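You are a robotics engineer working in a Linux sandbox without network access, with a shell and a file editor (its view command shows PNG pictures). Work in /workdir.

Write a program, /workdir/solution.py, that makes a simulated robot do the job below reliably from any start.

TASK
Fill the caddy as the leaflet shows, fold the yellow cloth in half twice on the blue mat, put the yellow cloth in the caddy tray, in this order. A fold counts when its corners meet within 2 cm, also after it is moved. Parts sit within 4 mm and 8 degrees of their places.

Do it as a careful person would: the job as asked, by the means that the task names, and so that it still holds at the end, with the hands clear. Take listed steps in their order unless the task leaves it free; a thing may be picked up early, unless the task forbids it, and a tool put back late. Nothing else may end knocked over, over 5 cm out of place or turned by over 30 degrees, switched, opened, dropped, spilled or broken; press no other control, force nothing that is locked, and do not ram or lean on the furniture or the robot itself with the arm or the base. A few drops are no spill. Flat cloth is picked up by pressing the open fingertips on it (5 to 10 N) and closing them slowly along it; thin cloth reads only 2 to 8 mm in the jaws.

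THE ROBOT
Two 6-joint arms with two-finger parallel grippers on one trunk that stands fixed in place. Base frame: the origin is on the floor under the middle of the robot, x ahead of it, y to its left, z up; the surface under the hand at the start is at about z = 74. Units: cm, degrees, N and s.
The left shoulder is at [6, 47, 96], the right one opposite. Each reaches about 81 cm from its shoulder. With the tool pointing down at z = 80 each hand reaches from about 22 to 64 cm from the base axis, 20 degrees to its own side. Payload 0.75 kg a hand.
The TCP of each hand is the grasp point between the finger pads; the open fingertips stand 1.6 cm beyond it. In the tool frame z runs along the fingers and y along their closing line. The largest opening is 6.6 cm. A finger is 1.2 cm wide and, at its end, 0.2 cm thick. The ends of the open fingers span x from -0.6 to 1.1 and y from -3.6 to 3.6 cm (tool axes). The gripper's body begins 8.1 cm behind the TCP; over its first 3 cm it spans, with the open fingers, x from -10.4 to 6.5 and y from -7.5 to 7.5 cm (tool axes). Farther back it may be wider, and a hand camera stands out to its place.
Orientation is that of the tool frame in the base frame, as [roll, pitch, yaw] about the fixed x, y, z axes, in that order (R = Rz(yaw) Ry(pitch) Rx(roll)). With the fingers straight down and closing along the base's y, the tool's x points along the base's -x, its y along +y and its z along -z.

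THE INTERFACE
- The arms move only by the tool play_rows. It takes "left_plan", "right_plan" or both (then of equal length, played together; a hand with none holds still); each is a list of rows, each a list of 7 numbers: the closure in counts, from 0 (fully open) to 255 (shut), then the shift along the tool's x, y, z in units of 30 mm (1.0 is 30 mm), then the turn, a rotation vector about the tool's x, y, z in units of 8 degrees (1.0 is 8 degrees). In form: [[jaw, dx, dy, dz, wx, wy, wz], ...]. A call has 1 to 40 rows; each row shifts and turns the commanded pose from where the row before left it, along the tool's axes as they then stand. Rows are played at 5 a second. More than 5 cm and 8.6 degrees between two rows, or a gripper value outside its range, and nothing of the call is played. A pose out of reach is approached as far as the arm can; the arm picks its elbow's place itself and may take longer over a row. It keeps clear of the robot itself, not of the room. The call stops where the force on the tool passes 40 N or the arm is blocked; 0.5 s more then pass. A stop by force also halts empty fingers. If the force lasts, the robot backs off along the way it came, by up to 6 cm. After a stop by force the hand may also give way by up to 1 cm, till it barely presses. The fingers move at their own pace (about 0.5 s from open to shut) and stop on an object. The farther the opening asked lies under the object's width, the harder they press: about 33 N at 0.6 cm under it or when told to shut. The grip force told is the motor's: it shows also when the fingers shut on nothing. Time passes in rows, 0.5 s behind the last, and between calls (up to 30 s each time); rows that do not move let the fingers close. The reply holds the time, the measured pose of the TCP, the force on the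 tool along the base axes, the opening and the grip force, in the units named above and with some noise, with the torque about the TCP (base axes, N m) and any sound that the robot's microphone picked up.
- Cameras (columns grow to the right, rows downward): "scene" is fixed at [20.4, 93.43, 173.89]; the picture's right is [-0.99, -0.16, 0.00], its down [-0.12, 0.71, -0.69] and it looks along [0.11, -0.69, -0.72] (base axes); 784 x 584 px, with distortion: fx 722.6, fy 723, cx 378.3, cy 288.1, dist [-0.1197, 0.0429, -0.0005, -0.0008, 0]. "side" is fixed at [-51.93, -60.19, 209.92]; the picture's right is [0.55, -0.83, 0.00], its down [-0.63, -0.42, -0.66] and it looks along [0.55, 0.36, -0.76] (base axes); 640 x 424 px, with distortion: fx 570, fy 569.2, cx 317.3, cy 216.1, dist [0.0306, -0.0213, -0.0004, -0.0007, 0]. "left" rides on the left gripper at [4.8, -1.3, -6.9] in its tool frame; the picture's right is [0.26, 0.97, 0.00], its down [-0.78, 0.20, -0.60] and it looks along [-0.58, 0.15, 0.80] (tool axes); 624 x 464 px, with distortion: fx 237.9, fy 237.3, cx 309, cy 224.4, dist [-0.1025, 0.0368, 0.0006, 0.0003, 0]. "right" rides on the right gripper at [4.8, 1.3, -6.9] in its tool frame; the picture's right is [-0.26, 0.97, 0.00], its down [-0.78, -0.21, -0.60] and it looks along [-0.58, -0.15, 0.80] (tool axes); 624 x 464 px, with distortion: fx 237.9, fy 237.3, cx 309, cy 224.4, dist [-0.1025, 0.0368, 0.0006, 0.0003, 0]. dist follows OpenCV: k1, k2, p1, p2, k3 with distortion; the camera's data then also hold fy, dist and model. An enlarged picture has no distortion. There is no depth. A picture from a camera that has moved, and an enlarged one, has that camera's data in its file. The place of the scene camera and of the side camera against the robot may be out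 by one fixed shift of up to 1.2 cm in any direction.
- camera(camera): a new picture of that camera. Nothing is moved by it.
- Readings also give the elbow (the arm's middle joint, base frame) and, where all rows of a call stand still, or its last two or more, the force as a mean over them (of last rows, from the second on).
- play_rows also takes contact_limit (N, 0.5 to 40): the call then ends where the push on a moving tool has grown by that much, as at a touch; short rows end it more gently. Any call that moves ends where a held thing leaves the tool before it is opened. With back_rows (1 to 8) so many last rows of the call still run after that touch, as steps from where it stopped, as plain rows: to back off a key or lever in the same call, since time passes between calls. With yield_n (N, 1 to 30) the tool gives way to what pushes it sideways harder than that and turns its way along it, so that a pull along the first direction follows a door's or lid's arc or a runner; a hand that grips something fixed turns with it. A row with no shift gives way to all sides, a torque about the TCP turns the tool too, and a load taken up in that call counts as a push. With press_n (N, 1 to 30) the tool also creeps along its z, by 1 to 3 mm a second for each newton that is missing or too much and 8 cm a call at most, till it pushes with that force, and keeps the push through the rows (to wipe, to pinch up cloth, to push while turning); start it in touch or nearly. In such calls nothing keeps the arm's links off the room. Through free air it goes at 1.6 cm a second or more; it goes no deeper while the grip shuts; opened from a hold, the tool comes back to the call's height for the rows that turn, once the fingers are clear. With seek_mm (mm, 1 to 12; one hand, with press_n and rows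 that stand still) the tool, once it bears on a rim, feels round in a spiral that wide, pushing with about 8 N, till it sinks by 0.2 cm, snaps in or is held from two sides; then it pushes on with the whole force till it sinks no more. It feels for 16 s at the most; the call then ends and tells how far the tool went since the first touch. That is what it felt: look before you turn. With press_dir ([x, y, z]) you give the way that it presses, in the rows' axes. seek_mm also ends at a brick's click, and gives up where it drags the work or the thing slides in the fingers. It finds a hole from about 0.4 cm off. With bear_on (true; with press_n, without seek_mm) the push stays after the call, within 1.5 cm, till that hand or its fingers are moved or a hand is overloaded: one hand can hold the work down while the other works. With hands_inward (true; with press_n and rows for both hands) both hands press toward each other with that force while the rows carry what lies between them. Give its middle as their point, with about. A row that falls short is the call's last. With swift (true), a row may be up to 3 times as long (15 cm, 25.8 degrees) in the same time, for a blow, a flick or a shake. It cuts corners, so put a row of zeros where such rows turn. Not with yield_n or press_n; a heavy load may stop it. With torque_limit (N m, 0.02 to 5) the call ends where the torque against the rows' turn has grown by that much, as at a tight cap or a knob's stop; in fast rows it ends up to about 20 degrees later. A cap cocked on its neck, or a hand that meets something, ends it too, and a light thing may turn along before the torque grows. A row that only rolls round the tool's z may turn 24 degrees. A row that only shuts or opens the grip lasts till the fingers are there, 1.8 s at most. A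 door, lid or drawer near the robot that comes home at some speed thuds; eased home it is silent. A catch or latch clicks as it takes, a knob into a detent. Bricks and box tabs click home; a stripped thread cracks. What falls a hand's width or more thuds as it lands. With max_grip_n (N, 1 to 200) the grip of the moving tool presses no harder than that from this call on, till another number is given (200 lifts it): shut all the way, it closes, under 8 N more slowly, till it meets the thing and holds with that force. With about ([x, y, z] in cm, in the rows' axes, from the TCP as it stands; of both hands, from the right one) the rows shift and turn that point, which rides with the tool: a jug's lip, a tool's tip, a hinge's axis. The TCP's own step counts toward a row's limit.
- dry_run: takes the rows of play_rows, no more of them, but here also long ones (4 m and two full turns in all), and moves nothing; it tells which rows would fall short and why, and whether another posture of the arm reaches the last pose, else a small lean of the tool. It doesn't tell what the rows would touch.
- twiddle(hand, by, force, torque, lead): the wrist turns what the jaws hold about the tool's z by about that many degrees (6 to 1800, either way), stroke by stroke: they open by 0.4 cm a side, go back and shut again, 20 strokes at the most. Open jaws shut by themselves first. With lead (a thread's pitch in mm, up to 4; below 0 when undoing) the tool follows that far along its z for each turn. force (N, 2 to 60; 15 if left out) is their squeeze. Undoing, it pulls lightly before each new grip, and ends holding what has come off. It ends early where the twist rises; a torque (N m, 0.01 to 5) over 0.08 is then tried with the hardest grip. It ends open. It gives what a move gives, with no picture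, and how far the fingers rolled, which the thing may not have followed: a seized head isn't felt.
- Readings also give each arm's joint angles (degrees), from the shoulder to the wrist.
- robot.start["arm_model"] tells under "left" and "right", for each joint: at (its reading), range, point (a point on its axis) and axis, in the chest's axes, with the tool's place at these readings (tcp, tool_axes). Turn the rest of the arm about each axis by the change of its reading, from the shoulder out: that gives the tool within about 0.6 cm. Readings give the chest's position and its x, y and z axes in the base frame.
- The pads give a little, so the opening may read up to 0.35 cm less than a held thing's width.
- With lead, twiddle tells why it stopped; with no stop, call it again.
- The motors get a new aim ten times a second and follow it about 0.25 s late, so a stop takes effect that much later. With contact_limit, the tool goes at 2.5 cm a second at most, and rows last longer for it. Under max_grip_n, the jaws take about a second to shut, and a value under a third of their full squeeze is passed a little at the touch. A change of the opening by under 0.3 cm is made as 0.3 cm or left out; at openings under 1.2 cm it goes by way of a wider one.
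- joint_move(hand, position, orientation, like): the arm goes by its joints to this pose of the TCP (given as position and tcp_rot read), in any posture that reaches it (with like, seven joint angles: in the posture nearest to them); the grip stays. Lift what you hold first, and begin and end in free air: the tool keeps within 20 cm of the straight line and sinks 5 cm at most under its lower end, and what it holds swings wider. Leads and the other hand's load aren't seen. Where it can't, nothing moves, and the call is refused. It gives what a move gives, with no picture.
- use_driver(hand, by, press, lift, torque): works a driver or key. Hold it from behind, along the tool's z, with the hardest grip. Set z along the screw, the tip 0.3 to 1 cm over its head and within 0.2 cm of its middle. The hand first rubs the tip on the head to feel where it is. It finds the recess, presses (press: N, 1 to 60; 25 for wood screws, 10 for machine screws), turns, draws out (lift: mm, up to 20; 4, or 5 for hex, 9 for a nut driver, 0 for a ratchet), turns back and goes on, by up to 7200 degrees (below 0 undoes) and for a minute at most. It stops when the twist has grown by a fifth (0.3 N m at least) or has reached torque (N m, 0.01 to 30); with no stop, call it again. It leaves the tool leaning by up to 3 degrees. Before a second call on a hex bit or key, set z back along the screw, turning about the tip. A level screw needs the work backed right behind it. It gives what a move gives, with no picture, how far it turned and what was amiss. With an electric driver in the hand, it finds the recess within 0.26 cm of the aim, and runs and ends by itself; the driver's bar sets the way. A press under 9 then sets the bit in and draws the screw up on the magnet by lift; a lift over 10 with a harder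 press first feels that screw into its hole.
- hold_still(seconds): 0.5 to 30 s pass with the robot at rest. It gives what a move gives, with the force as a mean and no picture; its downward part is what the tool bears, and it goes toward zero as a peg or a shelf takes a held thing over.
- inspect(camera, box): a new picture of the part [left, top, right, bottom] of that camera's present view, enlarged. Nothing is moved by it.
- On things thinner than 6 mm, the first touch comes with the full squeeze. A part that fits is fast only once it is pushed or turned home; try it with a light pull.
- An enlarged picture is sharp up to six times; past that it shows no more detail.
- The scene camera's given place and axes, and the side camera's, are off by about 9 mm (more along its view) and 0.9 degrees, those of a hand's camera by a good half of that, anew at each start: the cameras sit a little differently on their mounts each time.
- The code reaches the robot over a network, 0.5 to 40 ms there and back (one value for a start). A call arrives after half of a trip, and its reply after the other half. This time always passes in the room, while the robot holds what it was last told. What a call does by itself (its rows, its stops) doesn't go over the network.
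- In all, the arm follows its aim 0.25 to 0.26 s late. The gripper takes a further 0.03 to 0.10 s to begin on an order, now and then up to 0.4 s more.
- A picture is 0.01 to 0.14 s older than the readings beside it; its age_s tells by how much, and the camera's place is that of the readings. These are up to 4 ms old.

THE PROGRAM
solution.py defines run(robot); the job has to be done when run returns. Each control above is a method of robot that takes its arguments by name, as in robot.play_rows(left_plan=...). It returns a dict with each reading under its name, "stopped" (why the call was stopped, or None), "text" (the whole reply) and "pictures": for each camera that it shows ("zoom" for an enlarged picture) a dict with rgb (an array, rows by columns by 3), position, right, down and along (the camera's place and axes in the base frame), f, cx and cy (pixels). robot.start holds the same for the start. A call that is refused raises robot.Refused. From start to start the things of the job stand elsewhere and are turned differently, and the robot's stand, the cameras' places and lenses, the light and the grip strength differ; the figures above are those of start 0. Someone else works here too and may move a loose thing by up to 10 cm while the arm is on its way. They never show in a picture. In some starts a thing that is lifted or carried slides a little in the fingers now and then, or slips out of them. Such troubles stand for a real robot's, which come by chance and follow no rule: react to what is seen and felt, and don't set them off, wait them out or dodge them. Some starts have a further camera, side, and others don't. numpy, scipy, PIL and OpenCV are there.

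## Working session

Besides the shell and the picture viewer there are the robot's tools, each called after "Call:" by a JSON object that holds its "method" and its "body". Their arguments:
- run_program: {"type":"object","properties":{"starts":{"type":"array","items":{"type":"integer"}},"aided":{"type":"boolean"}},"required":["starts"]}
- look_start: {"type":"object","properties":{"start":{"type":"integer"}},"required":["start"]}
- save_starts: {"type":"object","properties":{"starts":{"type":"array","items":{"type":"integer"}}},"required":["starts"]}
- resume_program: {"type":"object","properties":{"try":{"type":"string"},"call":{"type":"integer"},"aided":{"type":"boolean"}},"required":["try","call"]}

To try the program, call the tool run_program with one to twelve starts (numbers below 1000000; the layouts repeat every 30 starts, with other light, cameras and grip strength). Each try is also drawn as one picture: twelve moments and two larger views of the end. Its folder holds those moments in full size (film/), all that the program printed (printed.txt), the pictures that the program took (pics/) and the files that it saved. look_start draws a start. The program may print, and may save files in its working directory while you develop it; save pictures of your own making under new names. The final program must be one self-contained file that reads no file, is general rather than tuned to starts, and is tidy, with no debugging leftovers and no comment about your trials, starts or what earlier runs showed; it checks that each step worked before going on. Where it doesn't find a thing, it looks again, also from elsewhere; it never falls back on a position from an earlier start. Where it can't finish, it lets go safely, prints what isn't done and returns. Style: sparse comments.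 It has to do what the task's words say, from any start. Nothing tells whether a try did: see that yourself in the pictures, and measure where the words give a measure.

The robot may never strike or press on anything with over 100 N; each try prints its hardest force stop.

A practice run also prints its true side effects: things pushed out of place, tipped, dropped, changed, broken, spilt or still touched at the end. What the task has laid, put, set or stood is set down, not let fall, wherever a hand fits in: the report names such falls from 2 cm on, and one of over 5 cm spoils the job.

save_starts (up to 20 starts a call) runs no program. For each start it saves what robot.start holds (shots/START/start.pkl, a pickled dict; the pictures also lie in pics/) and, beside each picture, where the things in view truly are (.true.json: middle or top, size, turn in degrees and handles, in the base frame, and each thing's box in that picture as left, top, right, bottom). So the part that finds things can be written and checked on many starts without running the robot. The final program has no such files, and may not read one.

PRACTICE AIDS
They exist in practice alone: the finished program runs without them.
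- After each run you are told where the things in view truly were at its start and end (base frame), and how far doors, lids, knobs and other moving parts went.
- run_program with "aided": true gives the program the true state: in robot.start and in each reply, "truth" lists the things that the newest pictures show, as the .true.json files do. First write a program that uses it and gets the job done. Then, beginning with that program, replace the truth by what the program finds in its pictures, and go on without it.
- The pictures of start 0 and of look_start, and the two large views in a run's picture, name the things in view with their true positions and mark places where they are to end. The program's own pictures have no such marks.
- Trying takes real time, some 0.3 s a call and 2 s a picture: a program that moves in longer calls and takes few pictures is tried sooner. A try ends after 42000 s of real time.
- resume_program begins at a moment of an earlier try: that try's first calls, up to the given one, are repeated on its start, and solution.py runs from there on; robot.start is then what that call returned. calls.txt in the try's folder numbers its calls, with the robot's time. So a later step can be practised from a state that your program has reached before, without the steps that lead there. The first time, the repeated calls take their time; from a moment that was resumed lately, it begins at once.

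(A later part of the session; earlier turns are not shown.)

```bash
cd /workdir; cat src/p1_core.py src/p6_cloth.py
```

```text
"""Fill the caddy, fold the yellow cloth twice on the mat and lay it in the caddy's tray.

Lengths are in cm and angles in degrees. A tool pose is [x, y, z, lean_x, lean_y, spin]:
the fingers point down, are spun about the vertical and then lean toward (lean_x, lean_y).
"""
from collections import namedtuple
from contextlib import suppress
from itertools import product

import cv2
import numpy as np
from scipy import ndimage
from scipy.spatial import KDTree
from scipy.spatial.transform import Rotation

TABLE = 74.0
MAT_TOP = TABLE + 0.15
MAT_SIZE = np.array([40.0, 37.0])
MAT_COLOUR = np.float32([74, 104, 135])
CADDY_SIZE = np.array([24.0, 26.8])
WALL_TOP = TABLE + 2.2
RIM = TABLE + 3.0
FLOOR = TABLE + 0.4
TRAY_SIZE = np.array([23.0, 19.8])
WELL_ROW, TRAY_ROW = 10.4, -3.0
STAND_FRONT, STAND_TOP = 17.5, 83.0

# In the leaflet's order. Each is a round body with a cap; well is its place along the caddy's row.
Item = namedtuple("Item", "name colour label width shoulder cap cap_width height well")
ITEMS = (
    Item("air duster", "red", "red", 4.4, 9.6, "red", 1.4, 11.8, -8.6),
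    Item("putty pot", "green", "green", 3.8, 5.6, "green", 3.8, 5.6, -3.2),
    Item("screen spray", "teal", "teal", 3.2, 7.8, "white", 1.7, 10.6, 1.6),
    Item("swab tube", "white", "dark", 2.7, 8.1, "white", 2.7, 8.1, 5.9),
    Item("keyboard brush", "orange", "orange", 2.2, 5.4, "dark", 1.8, 7.7, 9.7),
)


class Trouble(Exception):
    """A step did not work."""


# ---------------------------------------------------------------- geometry

def first(pair):
    return pair[0]


def norm(v):
    return np.linalg.norm(v, axis=-1)


def unit(v):
    return np.asarray(v) / np.maximum(norm(v), 1e-9)[..., None]


def heading(angle):
    return np.stack([np.cos(np.radians(angle)), np.sin(np.radians(angle))], -1)


def bearing(v):
    return np.degrees(np.arctan2(v[..., 1], v[..., 0]))


def left_of(v):
    return np.stack([-v[..., 1], v[..., 0]], -1)


def wrap(angle, period=360):
    return (angle + period / 2) % period - period / 2


def at_height(xy, z):
    xy = np.asarray(xy, float)[..., :2]
    return np.concatenate([xy, np.broadcast_to(np.asarray(z)[..., None], xy[..., :1].shape)], -1)


def placed(place, points):
    """Points of a thing that stands at place = [x, y, yaw], in the base frame."""
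    points = np.array(points, float)
    ex = heading(place[2])
    points[..., :2] = place[:2] + points[..., :1] * ex + points[..., 1:2] * left_of(ex)
    return points


def rot(vector):
    return Rotation.from_rotvec(np.radians(vector)).as_matrix()


def frame(position, axes):
    out = np.zeros(np.shape(axes)[:-2] + (4, 4))
    out[..., :3, :3], out[..., :3, 3], out[..., 3, 3] = axes, position, 1
    return out


def pose(xy, z, spin, lean=(0, 0)):
    return np.array([xy[0], xy[1], z, lean[0], lean[1], spin], float)


def shifted(tool, xy=(0, 0), z=0):
    return tool + [xy[0], xy[1], z, 0, 0, 0]


def raised(tool, z):
    return shifted(tool, z=max(z - tool[2], 0))


def pose_frame(tool):
    return frame(tool[:3], rot([tool[4], -tool[3], 0]) @ rot([0, 0, tool[5]]) @ np.diag([-1, 1, -1]))


def frame_pose(matrix):
    along = matrix[:3, 2]
    lean = unit(along[:2]) * np.degrees(np.arctan2(norm(along[:2]), -along[2]))
    spin = bearing(-rot([-lean[1], lean[0], 0]) @ matrix[:3, 0])
    return np.r_[matrix[:3, 3], lean, spin]


def robust_fit(misfit, start, mean, spread, noise, rounds=6):
    """Gauss-Newton with a Gaussian prior and Cauchy weights. Gives the fit and its covariance."""
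    x = np.array(start, float)
    prior = 1 / np.asarray(spread, float) ** 2
    for _ in range(rounds):
        r = misfit(x)
        slope = np.stack([(misfit(x + 1e-3 * e) - r) / 1e-3 for e in np.eye(len(x))], 1)
        step = np.zeros(len(x))
        for _ in range(4):
            left = r + slope @ step
            scale = 2 * max(noise, np.median(np.abs(left)))
            weight = 1 / (1 + (left / scale) ** 2) / noise ** 2
            normal = slope.T @ (weight[:, None] * slope) + np.diag(prior)
            step = -np.linalg.solve(normal, slope.T @ (weight * r) + prior * (x - mean))
        x += step
        if np.abs(slope @ step).max() < 0.1 * noise:
            break
    return x, np.linalg.inv(normal)


# ---------------------------------------------------------------- arms

class Arm:
    """One arm. Its poses are true ones: the readings corrected by the fitted errors."""

    UPPER, CRANK, FORE, HAND = 30.585, 11.227, 30.0, 19.98
    OPEN = 6.6
    FRICTION = np.array([0.15, 1.0, 0.4, 0.2, 0.25, 0.15])
    LIMITS = np.array([[-172, -100, 4, -172, -102, -172], [172, 69.8, 175, 172, 124, 172]])
    # joint zeros, shift and tilt of the base, shift and turn of the camera
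    ERROR_SPREAD = np.array([1, 1, 1, 3, 3, 3, .5, .5, .15, .3, .3, .6, .6, .6, .4, .4, .4])

    def __init__(self, robot, name):
        self.robot, self.name = robot, name
        self.side = 1 if name == "left" else -1
        self.shoulder = np.array([6.0, 47.0 * self.side, 96.0])
        self.error = np.zeros(len(self.ERROR_SPREAD))
        self.balance = np.ones(3, np.float32)
        self.lead = np.zeros(6)
        self.note(robot.start)
        self.opening = self.OPEN if self.grip < 5 else 0.0

    def note(self, reply):
        def read(key):
            return np.array(reply[f"{self.name}_{key}"], float)
        self.joints = np.delete(read("joint angles"), 2)
        self.joints[[0, 3, 5]] *= -self.side
        self.reading = frame(read("position"),
                             Rotation.from_euler("xyz", read("tcp_rot"), degrees=True).as_matrix())
        self.gap, self.grip, self.force = read("finger_gap"), read("grasp_force"), read("force")

    def chain(self, joints):
        waist, upper, elbow, twist, pitch, roll = np.moveaxis(np.radians(joints), -1, 0)
        bent, fore = upper + np.radians(self.CRANK), upper + elbow
        out = self.UPPER * np.sin(bent) + self.FORE * np.sin(fore)
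        up = self.UPPER * np.cos(bent) + self.FORE * np.cos(fore)
        axes = (Rotation.from_euler("ZY", np.stack([waist, fore], -1))
                * Rotation.from_euler("ZYZ", np.stack([twist, pitch, roll], -1))).as_matrix()
        wrist = self.shoulder + np.stack([out * np.cos(waist), out * np.sin(waist), up], -1)
        return frame(wrist + self.HAND * axes[..., 2], axes)

    def base(self, error):
        tilt = rot([error[9], error[10], 0])
        return frame(self.shoulder + error[6:9] - tilt @ self.shoulder, tilt)

    def corrected(self, joints, reading, error):
        return (self.base(error) @ self.chain(joints + error[:6])
                @ np.linalg.inv(self.chain(joints)) @ reading)

    def camera(self, joints, reading, error):
        return self.corrected(joints, reading, error) @ frame(error[11:14], rot(error[14:]))

    @property
    def tool(self):
        return self.corrected(self.joints, self.reading, self.error)

    @property
    def pose(self):
        return self.unwound(frame_pose(self.tool))

    def outward(self, point):
        return unit(np.asarray(point)[..., :2] - self.shoulder[:2])

    def unwound(self, tool):
        ahead = bearing(self.outward(tool))
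        return np.r_[tool[:5], ahead + wrap(tool[5] - ahead)]

    def route(self, stops):
        """The present pose and the stops, with each wide spin going the way round that the wrist allows."""
        poses = np.array([self.pose, *map(self.unwound, stops)])
        poses[:, 5] = np.unwrap(poses[:, 5], discont=320, period=360)
        return poses

    def stretch(self, tool):
        """How far the wrist is from the shoulder in this pose."""
        target = np.linalg.inv(self.base(self.error)) @ pose_frame(tool)
        return norm(target[:3, 3] - self.HAND * target[:3, 2] - self.shoulder)

    def joints_for(self, tool):
        target = np.linalg.inv(self.base(self.error)) @ pose_frame(tool)
        wrist = target[:3, 3] - self.HAND * target[:3, 2] - self.shoulder
        a, b, c = self.UPPER, self.FORE, min(norm(wrist), self.UPPER + self.FORE - 0.02)
        waist = bearing(wrist)
        upper = np.degrees(np.arctan2(norm(wrist[:2]), wrist[2])
                           - np.arccos((a * a + c * c - b * b) / (2 * a * c))) - self.CRANK
        elbow = np.degrees(np.arccos((c * c - a * a - b * b) / (2 * a * b))) + self.CRANK
        hand = rot([0, -upper - elbow, 0]) @ rot([0, 0, -waist]) @ target[:3, :3]
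        twist = bearing(hand[:, 2])
        hand = rot([0, 0, -twist]) @ hand
        pitch, roll = np.degrees(np.arctan2([hand[0, 2], hand[1, 0]], [hand[2, 2], hand[1, 1]]))
        return np.array([waist, upper, elbow, twist, pitch, roll]) - self.error[:6]

    def reaches(self, tool, stretch=59.0):
        joints = self.joints_for(tool)
        return (22 < self.stretch(tool) < stretch and joints[1] < 68.5 and 12 < joints[4] < 120
                and abs(joints[3]) < 140 and abs(joints[5]) < 165)

    def turning(self, start, end, count):
        """Poses on which each joint turns evenly, so that the wrist never passes through straight."""
        joints = np.linspace(self.joints_for(start), self.joints_for(end), count + 1)[1:] + self.error[:6]
        return [raised(frame_pose(matrix), min(start[2], end[2])) for matrix in self.base(self.error) @ self.chain(joints)]

    def leg(self, start, end, count):
        line = list(np.linspace(start, end, count + 1)[1:])
        return line if min(self.joints_for(tool)[4] for tool in line) > 10 else self.turning(start, end, count)

    def aims(self, path):
        """Joint aims for a path, each running ahead by what the joint's friction holds back."""
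        joints = np.unwrap([self.joints_for(tool) for tool in [self.pose, *path]], period=360, axis=0)
        aims = [joints[0] + self.lead]
        for before, after in zip(joints, joints[1:]):
            self.lead = np.clip(self.lead + 3 * (after - before), -self.FRICTION, self.FRICTION)
            aims.append(after + self.lead)
        return np.clip(aims, *self.LIMITS)

    def row(self, step=(0, 0, 0, 0, 0, 0)):
        return [float(np.clip(255 * (1 - self.opening / self.OPEN), 0, 255)), *map(float, step)]

    def play(self, rows, **options):
        reply = self.robot.play_rows(**{f"{self.name}_plan": rows}, **options)
        self.note(reply)
        return reply

    def move(self, *stops, step=4.0, **options):
        poses, path = self.route(stops), []
        for start, end in zip(poses, poses[1:]):
            path += self.leg(start, end, row_count(end - start, step))
        return follow({self: path}, **options)

    def swing(self, tool, wait=1):
        count = int(np.abs(self.joints_for(tool) - self.joints_for(self.pose)).max() / 8) + 1
        return follow({self: self.turning(self.pose, tool, count)}, wait=wait)

    def untangle(self):
        """Go back to the first posture if the wrist has flipped over."""
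        if self.joints[4] < 0 or abs(self.joints[3]) > 150:
            self.play([self.row([*self.tool[2, :3], 0, 0, 0])] * 4)
            home = [list(self.robot.start[f"{self.name}_{key}"]) for key in ("position", "tcp_rot", "joint angles")]
            self.note(self.robot.joint_move(hand=self.name, position=home[0], orientation=home[1], like=home[2]))

    def settle(self, tool, within=0.12, tries=8, point=(0, 0, 0), height=None):
        """Correct until the given point of the tool is where this pose would have it."""
        for _ in range(tries):
            off = ((self.tool - pose_frame(tool)) @ [*point, 1])[:3]
            if norm(off[:2]) < within and abs(off[2]) < (height or 2 * within):
                return True
            self.move(tool, wait=1)
        return False

    def press(self, rows, force, **options):
        down = [float(part) for part in -self.tool[2, :3]]
        return self.play(rows, press_n=force, press_dir=down, **options)

    def jaws(self, opening, rows=1, wait=2, **options):
        plan = []
        for self.opening in np.linspace(self.opening, opening, rows + 1)[1:]:
            plan.append(self.row())
        return self.play(plan + [self.row()] * wait, **options)


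def row_count(ways, step):
    return np.maximum(norm(ways[..., :3]) / step, norm(ways[..., 3:]) / 7).astype(int) + 1


def steps_between(frames):
    local = np.linalg.inv(frames[:-1]) @ frames[1:]
    turns = Rotation.from_matrix(local[:, :3, :3]).as_rotvec(degrees=True)
    return np.c_[local[:, :3, 3] / 3, turns / 8]


def follow(paths, wait=0, **options):
    """Move one or both arms along paths of equal length. Gives why it stopped, or None."""
    aims = {arm: arm.aims(path) for arm, path in paths.items()}
    steps = np.array([steps_between(arm.chain(aim)) for arm, aim in aims.items()])
    turns = np.abs(np.diff(list(aims.values()), axis=1)).max(-1)
    parts = np.max([norm(steps[..., :3]) / 1.6, norm(steps[..., 3:]), turns / 25], (0, 1)).astype(int) + 1
    plans = {}
    for arm, aim in aims.items():
        fine = [aim[:1]] + [np.linspace(a, b, n + 1)[1:] for a, b, n in zip(aim, aim[1:], parts)]
        rows = [arm.row(step) for step in steps_between(arm.chain(np.concatenate(fine)))]
        plans[f"{arm.name}_plan"] = rows + [arm.row()] * wait
    for row in range(0, parts.sum() + wait, 40):
        reply = arm.robot.play_rows(**{k: rows[row:row + 40] for k, rows in plans.items()}, **options)
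        for arm in paths:
            arm.note(reply)
        if reply["stopped"]:
            return reply["stopped"]
    return None



# ---------------------------------------------------------------- seeing and holding cloth

CLOTH = 29.5
CREASE = CLOTH / 2
CORNERS = CLOTH * np.array([(0, 0), (1, 0), (1, 1), (0, 1)])
TIP = 1.6

Corner = namedtuple("Corner", "point inward blunt")
# Its corners go round from the near right by the far right; tips are the rim's nearest points to them.
Outline = namedtuple("Outline", "corners tips sides yaw")


class Patch:
    """The cloth as it lies on the table, seen from above."""

    CELL = 0.15

    def __init__(self, views, near, level=MAT_TOP + 0.3, grounds=("blue", "wood")):
        spots = grid(near, 45, self.CELL)
        yellow, ground = np.zeros((2,) + spots.shape[:2], bool)
        for view in views:
            pixels = view.project(at_height(spots, level))
            yellow |= sample(view.mask("yellow"), pixels) > 0.5
            ground |= sample(sum(map(view.mask, grounds)) > 0, pixels) > 0.5
        ground = cv2.morphologyEx(np.uint8(ground), cv2.MORPH_OPEN, disc(2)) > 0
        mask = ndimage.binary_fill_holes(largest(cv2.morphologyEx(np.uint8(yellow & ~ground), cv2.MORPH_CLOSE, disc(2))))
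        self.points, self.area = spots[mask], mask.sum() * self.CELL ** 2
        if self.area < 15:
            raise Trouble("the cloth is not in view")
        columns, rows = cv2.findContours(np.uint8(mask), cv2.RETR_EXTERNAL, cv2.CHAIN_APPROX_NONE)[0][0][:, 0].T
        self.middle, self.rim = self.points.mean(0), spots[rows, columns]
        self.bare = cv2.dilate(np.uint8(ground), disc(5))[rows, columns] > 0
        self.tree = KDTree(self.points)

    def inward(self, point, radius=4):
        return unit(self.points[self.tree.query_ball_point(point, radius)].mean(0) - point)

    def corner(self, way, near=None, span=np.inf):
        """Where the rim's sides meet. Blunt tells how unlike a square corner it is: 1 is 12 degrees or 0.6 cm amiss."""
        point = self.farthest(way, near, span)
        rim = np.roll(self.rim, -norm(self.rim - point).argmin(), 0) - point
        sides = [side[np.abs(np.maximum.accumulate(norm(side)) - 3.7) < 2] for side in (rim, rim[::-1])]
        if min(map(len, sides)) < 5:
            return Corner(point, -unit(way), np.inf)
        ways = np.array([unit((norm(side) - norm(side).mean()) @ side) for side in sides])
        normals = left_of(ways)
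        vertex = np.linalg.lstsq(normals, [side.mean(0) @ n for side, n in zip(sides, normals)], rcond=None)[0]
        blunt = max(abs(np.degrees(np.arcsin(ways[0] @ ways[1]))) / 12, (norm(rim - vertex).min() - 0.2) / 0.6)
        if blunt > 1.5:
            return Corner(point, self.inward(point), blunt)
        return Corner(point + vertex, unit(ways.sum(0)), blunt)

    def farthest(self, way, near=None, span=np.inf):
        rim = self.rim if near is None else self.rim[self.bare & (norm(self.rim - near) < span)]
        if not len(rim):
            raise Trouble("the cloth's corner is not where it was")
        return rim[rim @ unit(way) > (rim @ unit(way)).max() - 0.1].mean(0)

    def outline(self, yaw):
        """The four straight sides that fit the rim."""
        yaw += wrap(cv2.minAreaRect(np.float32(self.rim))[2] - yaw, 90)
        ends, lines = [self.farthest(heading(yaw + turn)) for turn in (-135, -45, 45, 135, -135)], []
        for start, end in zip(ends, ends[1:]):
            along, aside = local(np.r_[(start + end) / 2, bearing(end - start)], self.rim).T
            side = self.rim[(np.abs(along) < 0.4 * norm(end - start)) & (aside < 4)]
            line = cv2.fitLine(np.float32([start, *side, end]), cv2.DIST_HUBER, 0.3, 0.01, 0.01)[:, 0]
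            lines.append(np.cross([*line[2:], 1], [*line[:2], 0]) * np.sign(line[:2] @ (end - start)))
        corners = np.cross(np.roll(lines, 1, 0), lines)
        corners = corners[:, :2] / np.maximum(corners[:, 2:], 0.01)
        return Outline(corners, self.nearest(corners), norm(np.roll(corners, -1, 0) - corners), yaw)

    def square(self, outline):
        """The place of the near right corner if the cloth lay open, with its near edge where it is."""
        def misfit(place):
            x, y = local(place, self.rim[::2]).T
            off = np.max([-x, x - CLOTH, -y, y - CLOTH], 0)
            return np.maximum(off, 3 * off)

        right, left = outline.corners[[0, 3]]
        yaw = bearing(left - right) - 90
        starts = [np.r_[corner, yaw] for corner in (right, left - CLOTH * unit(left - right))]
        places = [robust_fit(misfit, start, start, (2, 2, 5), 0.2)[0] for start in starts]
        return min(places, key=lambda place: np.minimum(np.abs(misfit(place)), 1).sum())

    def nearest(self, points):
        return self.rim[KDTree(self.rim).query(points)[1]]


def largest(mask):
    labels, _ = ndimage.label(mask)
    return labels == 1 + np.bincount(labels.ravel(), minlength=2)[1:].argmax()


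def lowest_corner(views, grip):
    """A point a little above the lowest one of the cloth that hangs from the grip."""
    heights = np.arange(max(grip[2] - 1.45 * CLOTH, RIM + 2), grip[2] - 0.3 * CLOTH, 0.3)
    spots = np.array([at_height(grid(grip, 13, 0.3), z) for z in heights])
    votes, fingers = np.zeros(spots.shape[:3]), np.all([view.mask("dark") for view in views], 0)
    for view in views:
        near = cv2.dilate(cv2.erode(np.uint8(view.mask("yellow")), disc(1)), disc(16))
        yellow = cv2.dilate(cv2.erode(near & view.mask("straw"), disc(1)), disc(3))
        votes += sample(np.maximum(yellow, 0.6 * fingers), view.project(spots))
    hull = spots[largest(votes > 2.5)]
    if len(hull) < 300:
        raise Trouble("the hanging cloth's lowest corner was not seen")
    tip = np.median(hull[hull[:, 2] < hull[0, 2] + 0.1], 0)
    return tip + 2.0 * unit(hull[norm(hull - tip) < 3.5].mean(0) - tip)


def yellow_spots(view, spots):
    return spots[ndimage.binary_opening(sample(view.mask("yellow"), view.project(spots)) > 0.5, iterations=2)]


def fingertips(arm):
    return (arm.tool @ [0, 0, TIP, 1])[:3]


def check_hold(*arms):
    for arm in arms:
        if not 0.035 < arm.gap < 1.5:
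            raise Trouble(f"the {arm.name} hand does not hold the cloth")


def hand_cloud(arm, tool):
    matrix, wrist = pose_frame(tool), backed(tool, arm.HAND)[:3]
    way = at_height(-arm.outward(wrist), 0.5)
    forearm = wrist + block((0, 12), (-3, 3), (-3, 3)) @ [way, at_height(left_of(way), 0), (0, 0, 1)]
    return np.concatenate([hand_points(arm.OPEN) @ matrix[:3, :3].T + matrix[:3, 3], forearm])


def dangling(arm, point, spin, lean=(0, 0)):
    """The pose with the fingertips at this point in the air, leaning farther out only where it must."""
    out = arm.outward(point)
    most = min(48 + 3 * (point[2] - TABLE), 90) - lean @ out
    for short in range(30):
        for tilt in sorted(np.arange(-40, max(most, 1), 3), key=abs):
            tool = backed(pose(point[:2] - short * out, point[2], spin, lean + tilt * out), TIP)
            if arm.stretch(tool) < 60 and arm.reaches(tool, 57.5 + norm(tool[3:5]) / 18):
                return tool
    raise Trouble(f"the {arm.name} hand cannot hold the cloth there")


def reachable(arm, tool):
    return dangling(arm, backed(tool, -TIP)[:3], tool[5], tool[3:5])


def tilted(point, spin, tilt):
    """The pose with both fingertips at this point."""
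    return backed(pose(point, point[2], spin, tilt * heading(spin)), TIP)


def level(point, way, back=0):
    """The pose with level fingers that point this way, at the point or so far short of it."""
    return backed(pose(point, point[2], way, 90 * heading(way)), back)


def flat_hold(point, way, pitch, splay, opening=0, camera=-1):
    """A hand's pose on the end of a strip that runs this way, with that end turned up by the pitch.

    The lower fingertip is at the point. The camera is on the hand's right (-1) or left (1).
    """
    dive = np.interp(pitch, (25, 90, 180), (P['dive'], 0, -P['rear']))
    axes = rot([0, 0, way]) @ rot([0, pitch, 0]) @ rot([0, 0, splay]) @ rot([0, dive, 0])
    middle = point + opening / 2 * axes[:, 2] * np.sign(axes[2, 2])
    return backed(frame_pose(frame(middle, axes[:, [1, 2, 0]] * [camera, camera, 1])), TIP)


def off_stand(arm, tool, point, room):
    """The pose, shifted until this point of the hand is clear of the stand's edge by the arm's own readings too."""
    tip = np.linalg.inv(pose_frame(tool)) @ [*point, 1]
    x, z = (arm.chain(arm.joints_for(tool)) @ tip)[[0, 2]] - [STAND_FRONT, STAND_TOP]
    if point[2] < STAND_TOP:
        return shifted(tool, (max(room - x, 0), 0))
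    return shifted(tool, z=max(np.sqrt(room ** 2 - np.clip(x, 0, room) ** 2) - z, 0))


def sweep(stops, step=3.0, wait=1):
    """Move one or both hands through their stops, keeping time with each other."""
    legs = {arm: arm.route(poses) for arm, poses in stops.items()}
    counts = row_count(np.diff(list(legs.values()), axis=1), step).max(0)
    paths = {arm: sum(map(arm.leg, poses, poses[1:], counts), []) for arm, poses in legs.items()}
    holders = [arm for arm in paths if arm.opening == 0 and arm.gap > 0.08]
    for _ in range(4):
        stopped = follow(paths, wait=wait)
        if not stopped and all(norm(arm.pose[:3] - path[-1][:3]) < 5 for arm, path in paths.items()):
            return
        check_hold(*holders)
        if "left the tool" not in (stopped or ""):
            mark('short', None, why=stopped, off=[arm.pose - path[-1] for arm, path in paths.items()])  # dev
            break
        done = sum(norm(np.array(path)[:, :3] - arm.pose[:3]) for arm, path in paths.items()).argmin()
        paths = {arm: path[done:] for arm, path in paths.items()}
    raise Trouble("a move was stopped")


def press(plans, force):
    """Play rows with the fingertips of one or both hands pressed down."""
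    down = unit(-sum(arm.tool[2, :3] for arm in plans)).tolist()
    reply = next(iter(plans)).robot.play_rows(
        **{f"{arm.name}_plan": rows for arm, rows in plans.items()}, press_n=force, press_dir=down)
    for arm in plans:
        arm.note(reply)
    if reply["stopped"] and "left the tool" not in reply["stopped"]:
        raise Trouble("a hand was stopped on the cloth")


def stroke(arm, way, opening, count):
    """Rows that take the hand this way along the table while its jaws go to the opening."""
    step, rows = np.r_[at_height(way, 0) @ arm.tool[:3, :3] / 3 / count, 0, 0, 0], []
    for arm.opening in np.linspace(arm.opening, opening, count + 1)[1:]:
        rows.append(arm.row(step))
    return rows + [arm.row()]


def gliding(arm, way, turn):
    """Rows that take the fingertips this way along the table while they turn."""
    tips = fingertips(arm)
    frames = [frame(tips + share * at_height(way, 0), rot([0, 0, share * turn])) @ frame(-tips, np.eye(3)) @ arm.tool
              for share in np.linspace(0, 1, int(max(norm(way), abs(turn) / 4)) + 3)]
    return [*map(arm.row, steps_between(np.array(frames))), arm.row()]


def rocking(arm, angle):
    return [arm.row((0, 0, 0, angle / 8, 0, 0)), arm.row()]


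def slope(arm):
    """By how many degrees the fingertips are out of level."""
    return np.degrees(-arm.tool[2, 1] / arm.tool[2, 2])


def touch(tools, opening, force):
    for arm in tools:
        arm.opening = opening
    sweep({arm: [shifted(tool, z=1.5)] for arm, tool in tools.items()})
    for arm, tool in tools.items():
        arm.settle(shifted(tool, z=0.6), 0.2, 3, height=0.4)
    press({arm: [arm.row()] * 5 for arm in tools}, force)


def pinch(tools, openings, force=8):
    """Pinch up cloth, from ever wider openings until it holds. A narrow one takes only the top layer."""
    for opening in openings:
        touch(tools, opening, force)
        mark('pressed', next(iter(tools)), aim=np.array([backed(t, -TIP)[:2] for t in tools.values()]))  # dev
        press({arm: rocking(arm, slope(arm)) + stroke(arm, (0, 0), 0, 6) for arm in tools}, force)
        follow({arm: [shifted(arm.pose, z=z) for z in (0, 0.7, 1.4, 2.2)] for arm in tools}, wait=1)
        mark('pinched', next(iter(tools)), opening=opening, gap=[10 * arm.gap for arm in tools])  # dev
        if all(arm.gap > 0.11 for arm in tools):
            return
    for arm in tools:
        arm.jaws(opening)
    raise Trouble("a hand does not get hold of the cloth")


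def clamp(arm):
    """Bring the upper finger down on the lower one."""
    step, rows = (0, -np.sign(arm.tool[2, 1]) * arm.opening / 48, 0, 0, 0, 0), []
    for arm.opening in np.linspace(arm.opening, 0, 9)[1:]:
        rows.append(arm.row(step))
    arm.play(rows + [arm.row()] * 2)
    if arm.gap > 1:
        arm.opening = arm.gap
        arm.jaws(0, rows=6)


def unclamp(*arms):
    """Draw the lower fingers out from under the cloth."""
    for arm in arms:
        arm.opening = 1.5
    sweep({arm: [shifted(arm.pose, -back * unit(arm.pose[3:5]), z) for back, z in ((0, 0.5), (0, 0.5), (2.5, 1.2), (2.5, 9))]
           for arm in arms}, 1.5)


def release(*arms, way=(0, 0)):
    for arm in arms:
        arm.opening = 2.5
    sweep({arm: [arm.pose] * 2 for arm in arms})
    follow({arm: [reachable(arm, shifted(arm.pose, np.multiply(way, min(z / 4, 1)), z)) for z in (2, 4, 7, 11)]
            for arm in arms})
```

```bash
cd /workdir; sed -n '/def pick_up/,/def find_overhang/p' src/p7_fold.py
```

```text
    def pick_up(self):
        """One hand takes the cloth from where it was left, or else from where it is found. Gives that hand and the other."""
        for take in dict.fromkeys((self.retake, self.take_from_mat, self.take_from_stand, self.take_from_tray)):
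            with suppress(Trouble):
                take()
                self.retake = self.take_from_mat
                return sorted((self.left, self.right), key=lambda arm: arm.opening)
            self.put_down()
        raise Trouble("the cloth could not be picked up")

    def find_tip(self, holder, taker, near, way, back, heights):
        views = []
        for turn, z in zip((18, -18, 0), heights):
            around = way - turn * taker.side
            aim = around + 8 * taker.side
            tool = pose(near[:2] - back * heading(around), z + 0.17 * back, aim, 80 * heading(aim))
            taker.swing(self.clear(taker, tool))
            views.append(look(taker))
        return lowest_corner(views, fingertips(holder))

    def take_tip(self, holder, taker):
        """One hand lets the cloth hang and the other takes its lowest corner. Gives the length between them."""
        def aloft(arm, y):
            point = np.array([38.0, y * arm.side, 126.0])
            return dangling(arm, point, bearing(arm.outward(point)))

        if taker.opening == 0:
            sweep({holder: [aloft(holder, 7)], taker: [aloft(taker, 7)]}, 4, wait=0)
            taker.jaws(taker.OPEN)
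            sweep({taker: [aloft(taker, 24)]}, 4, wait=0)
        else:
            sweep({holder: [dangling(holder, fingertips(holder) + [0, 0, 28], holder.pose[5]), aloft(holder, 7)]},
                  4, wait=0)
        top = backed(aloft(holder, 7), -TIP)[:3]
        way = bearing(taker.outward(top)) - 42 * taker.side
        taker.opening = taker.OPEN
        tip = self.find_tip(holder, taker, top, way, 21, (95, 92, 89))
        mark('length', None, length=norm(tip - top))  # dev
        turn = wrap(way + 180 - bearing(tip - top))
        turn -= np.clip(turn, -40, 40)
        goal = top + [0, 0, 95 - tip[2]]
        if goal[2] < 110:
            raise Trouble("the cloth hangs in a bundle")
        sweep({holder: [dangling(holder, goal, holder.pose[5] + turn)]}, wait=2)
        grasp = self.find_tip(holder, taker, goal + rot([0, 0, turn]) @ (tip - top), way, 13, (94.5, 93, 91))
        mark('tip', None, tip=grasp)  # dev
        if not 88 < grasp[2] < goal[2] - 13 or not taker.reaches(level(grasp, way), 60):
            raise Trouble("the hanging corner is out of reach")
        sweep({taker: [level(grasp, way, 7), level(grasp, way, -0.5)]}, 2)
        taker.settle(level(grasp, way, -0.5), 0.4, 2, height=0.3)
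        taker.jaws(0, rows=4)
        mark('caught', taker, gap=10 * taker.gap)  # dev
        return norm(fingertips(holder) - grasp)

    def take_diagonal(self, holder, taker):
        """Pass the cloth from hand to hand until they hold opposite corners."""
        for count in range(5):
            length = self.take_tip(holder, taker)
            if count and length > 26:
                self.over_stand(Hold(min(length - 7, 24)), [(15, 26)], 4.5)
                hold = self.stretch(min(length - 2, 33), 1.38 * CLOTH)
                if hold.span > CLOTH + 2:
                    return hold
            holder, taker = taker, holder
        raise Trouble("the cloth does not hang open")

    def lay_triangle(self, hold):
        """Lay the two free corners down one on the other."""
        self.comb(hold, 20.5)
        self.over_bench(hold, [(27, 26), (26, 21), (19, 17), (4, 5), (1, 3)])
        release(self.left)

    def open_triangle(self):
        """The left hand takes only the upper of the two corners and turns it up like a page."""
        left, anchor, ahead = self.left, fingertips(self.right), heading(self.yaw)
        rim = Patch([self.peer(left, self.at(15, 19), 36)], self.at(14, 14)).rim
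        apex = rim[rim @ ahead > (rim @ ahead).max() - 4]
        spot = apex.mean(0) - P['apex'] * ahead
        mark('trail', left, spot=spot, wide=np.ptp(apex @ left_of(ahead)), far=norm(spot - anchor[:2]))  # dev
        if np.ptp(apex @ left_of(ahead)) > 16 or norm(spot - anchor[:2]) < 16:
            raise Trouble("no corner trails behind")
        tool = self.pinches(left, spot, [self.yaw + P['ridge']])[0][1]
        sweep({left: [shifted(tool, z=12)]}, 4, wait=0)
        pinch({left: tool}, (2.8, 3.1, 3.4, 3.8, 4.2))
        edge = fingertips(left) - anchor
        sweep({left: [dangling(left, anchor + rot(at_height(-angle * left_of(ahead), 0)) @ edge, tool[5])
                      for angle in (30, 60, 90)]})
        mark('paged', left)  # dev

    def take_hem(self, outline):
        """Pinch up both ends of the near edge."""
        spots = {}
        for arm, corner, tip in zip((self.right, self.left), outline.corners[[0, 3]], outline.tips[[0, 3]]):
            corner = tip + min(norm(corner - tip), 1.5) * unit(corner - tip)
            spots[arm] = placed(np.r_[corner, outline.yaw], [3.1, -2.5 * arm.side])
        tools = self.pinch_pair({arm: (spot, [outline.yaw - 90 * arm.side]) for arm, spot in spots.items()})
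        self.approach(tools)
        pinch(tools, (4, 5))

    def find_overhang(self, arm):
```

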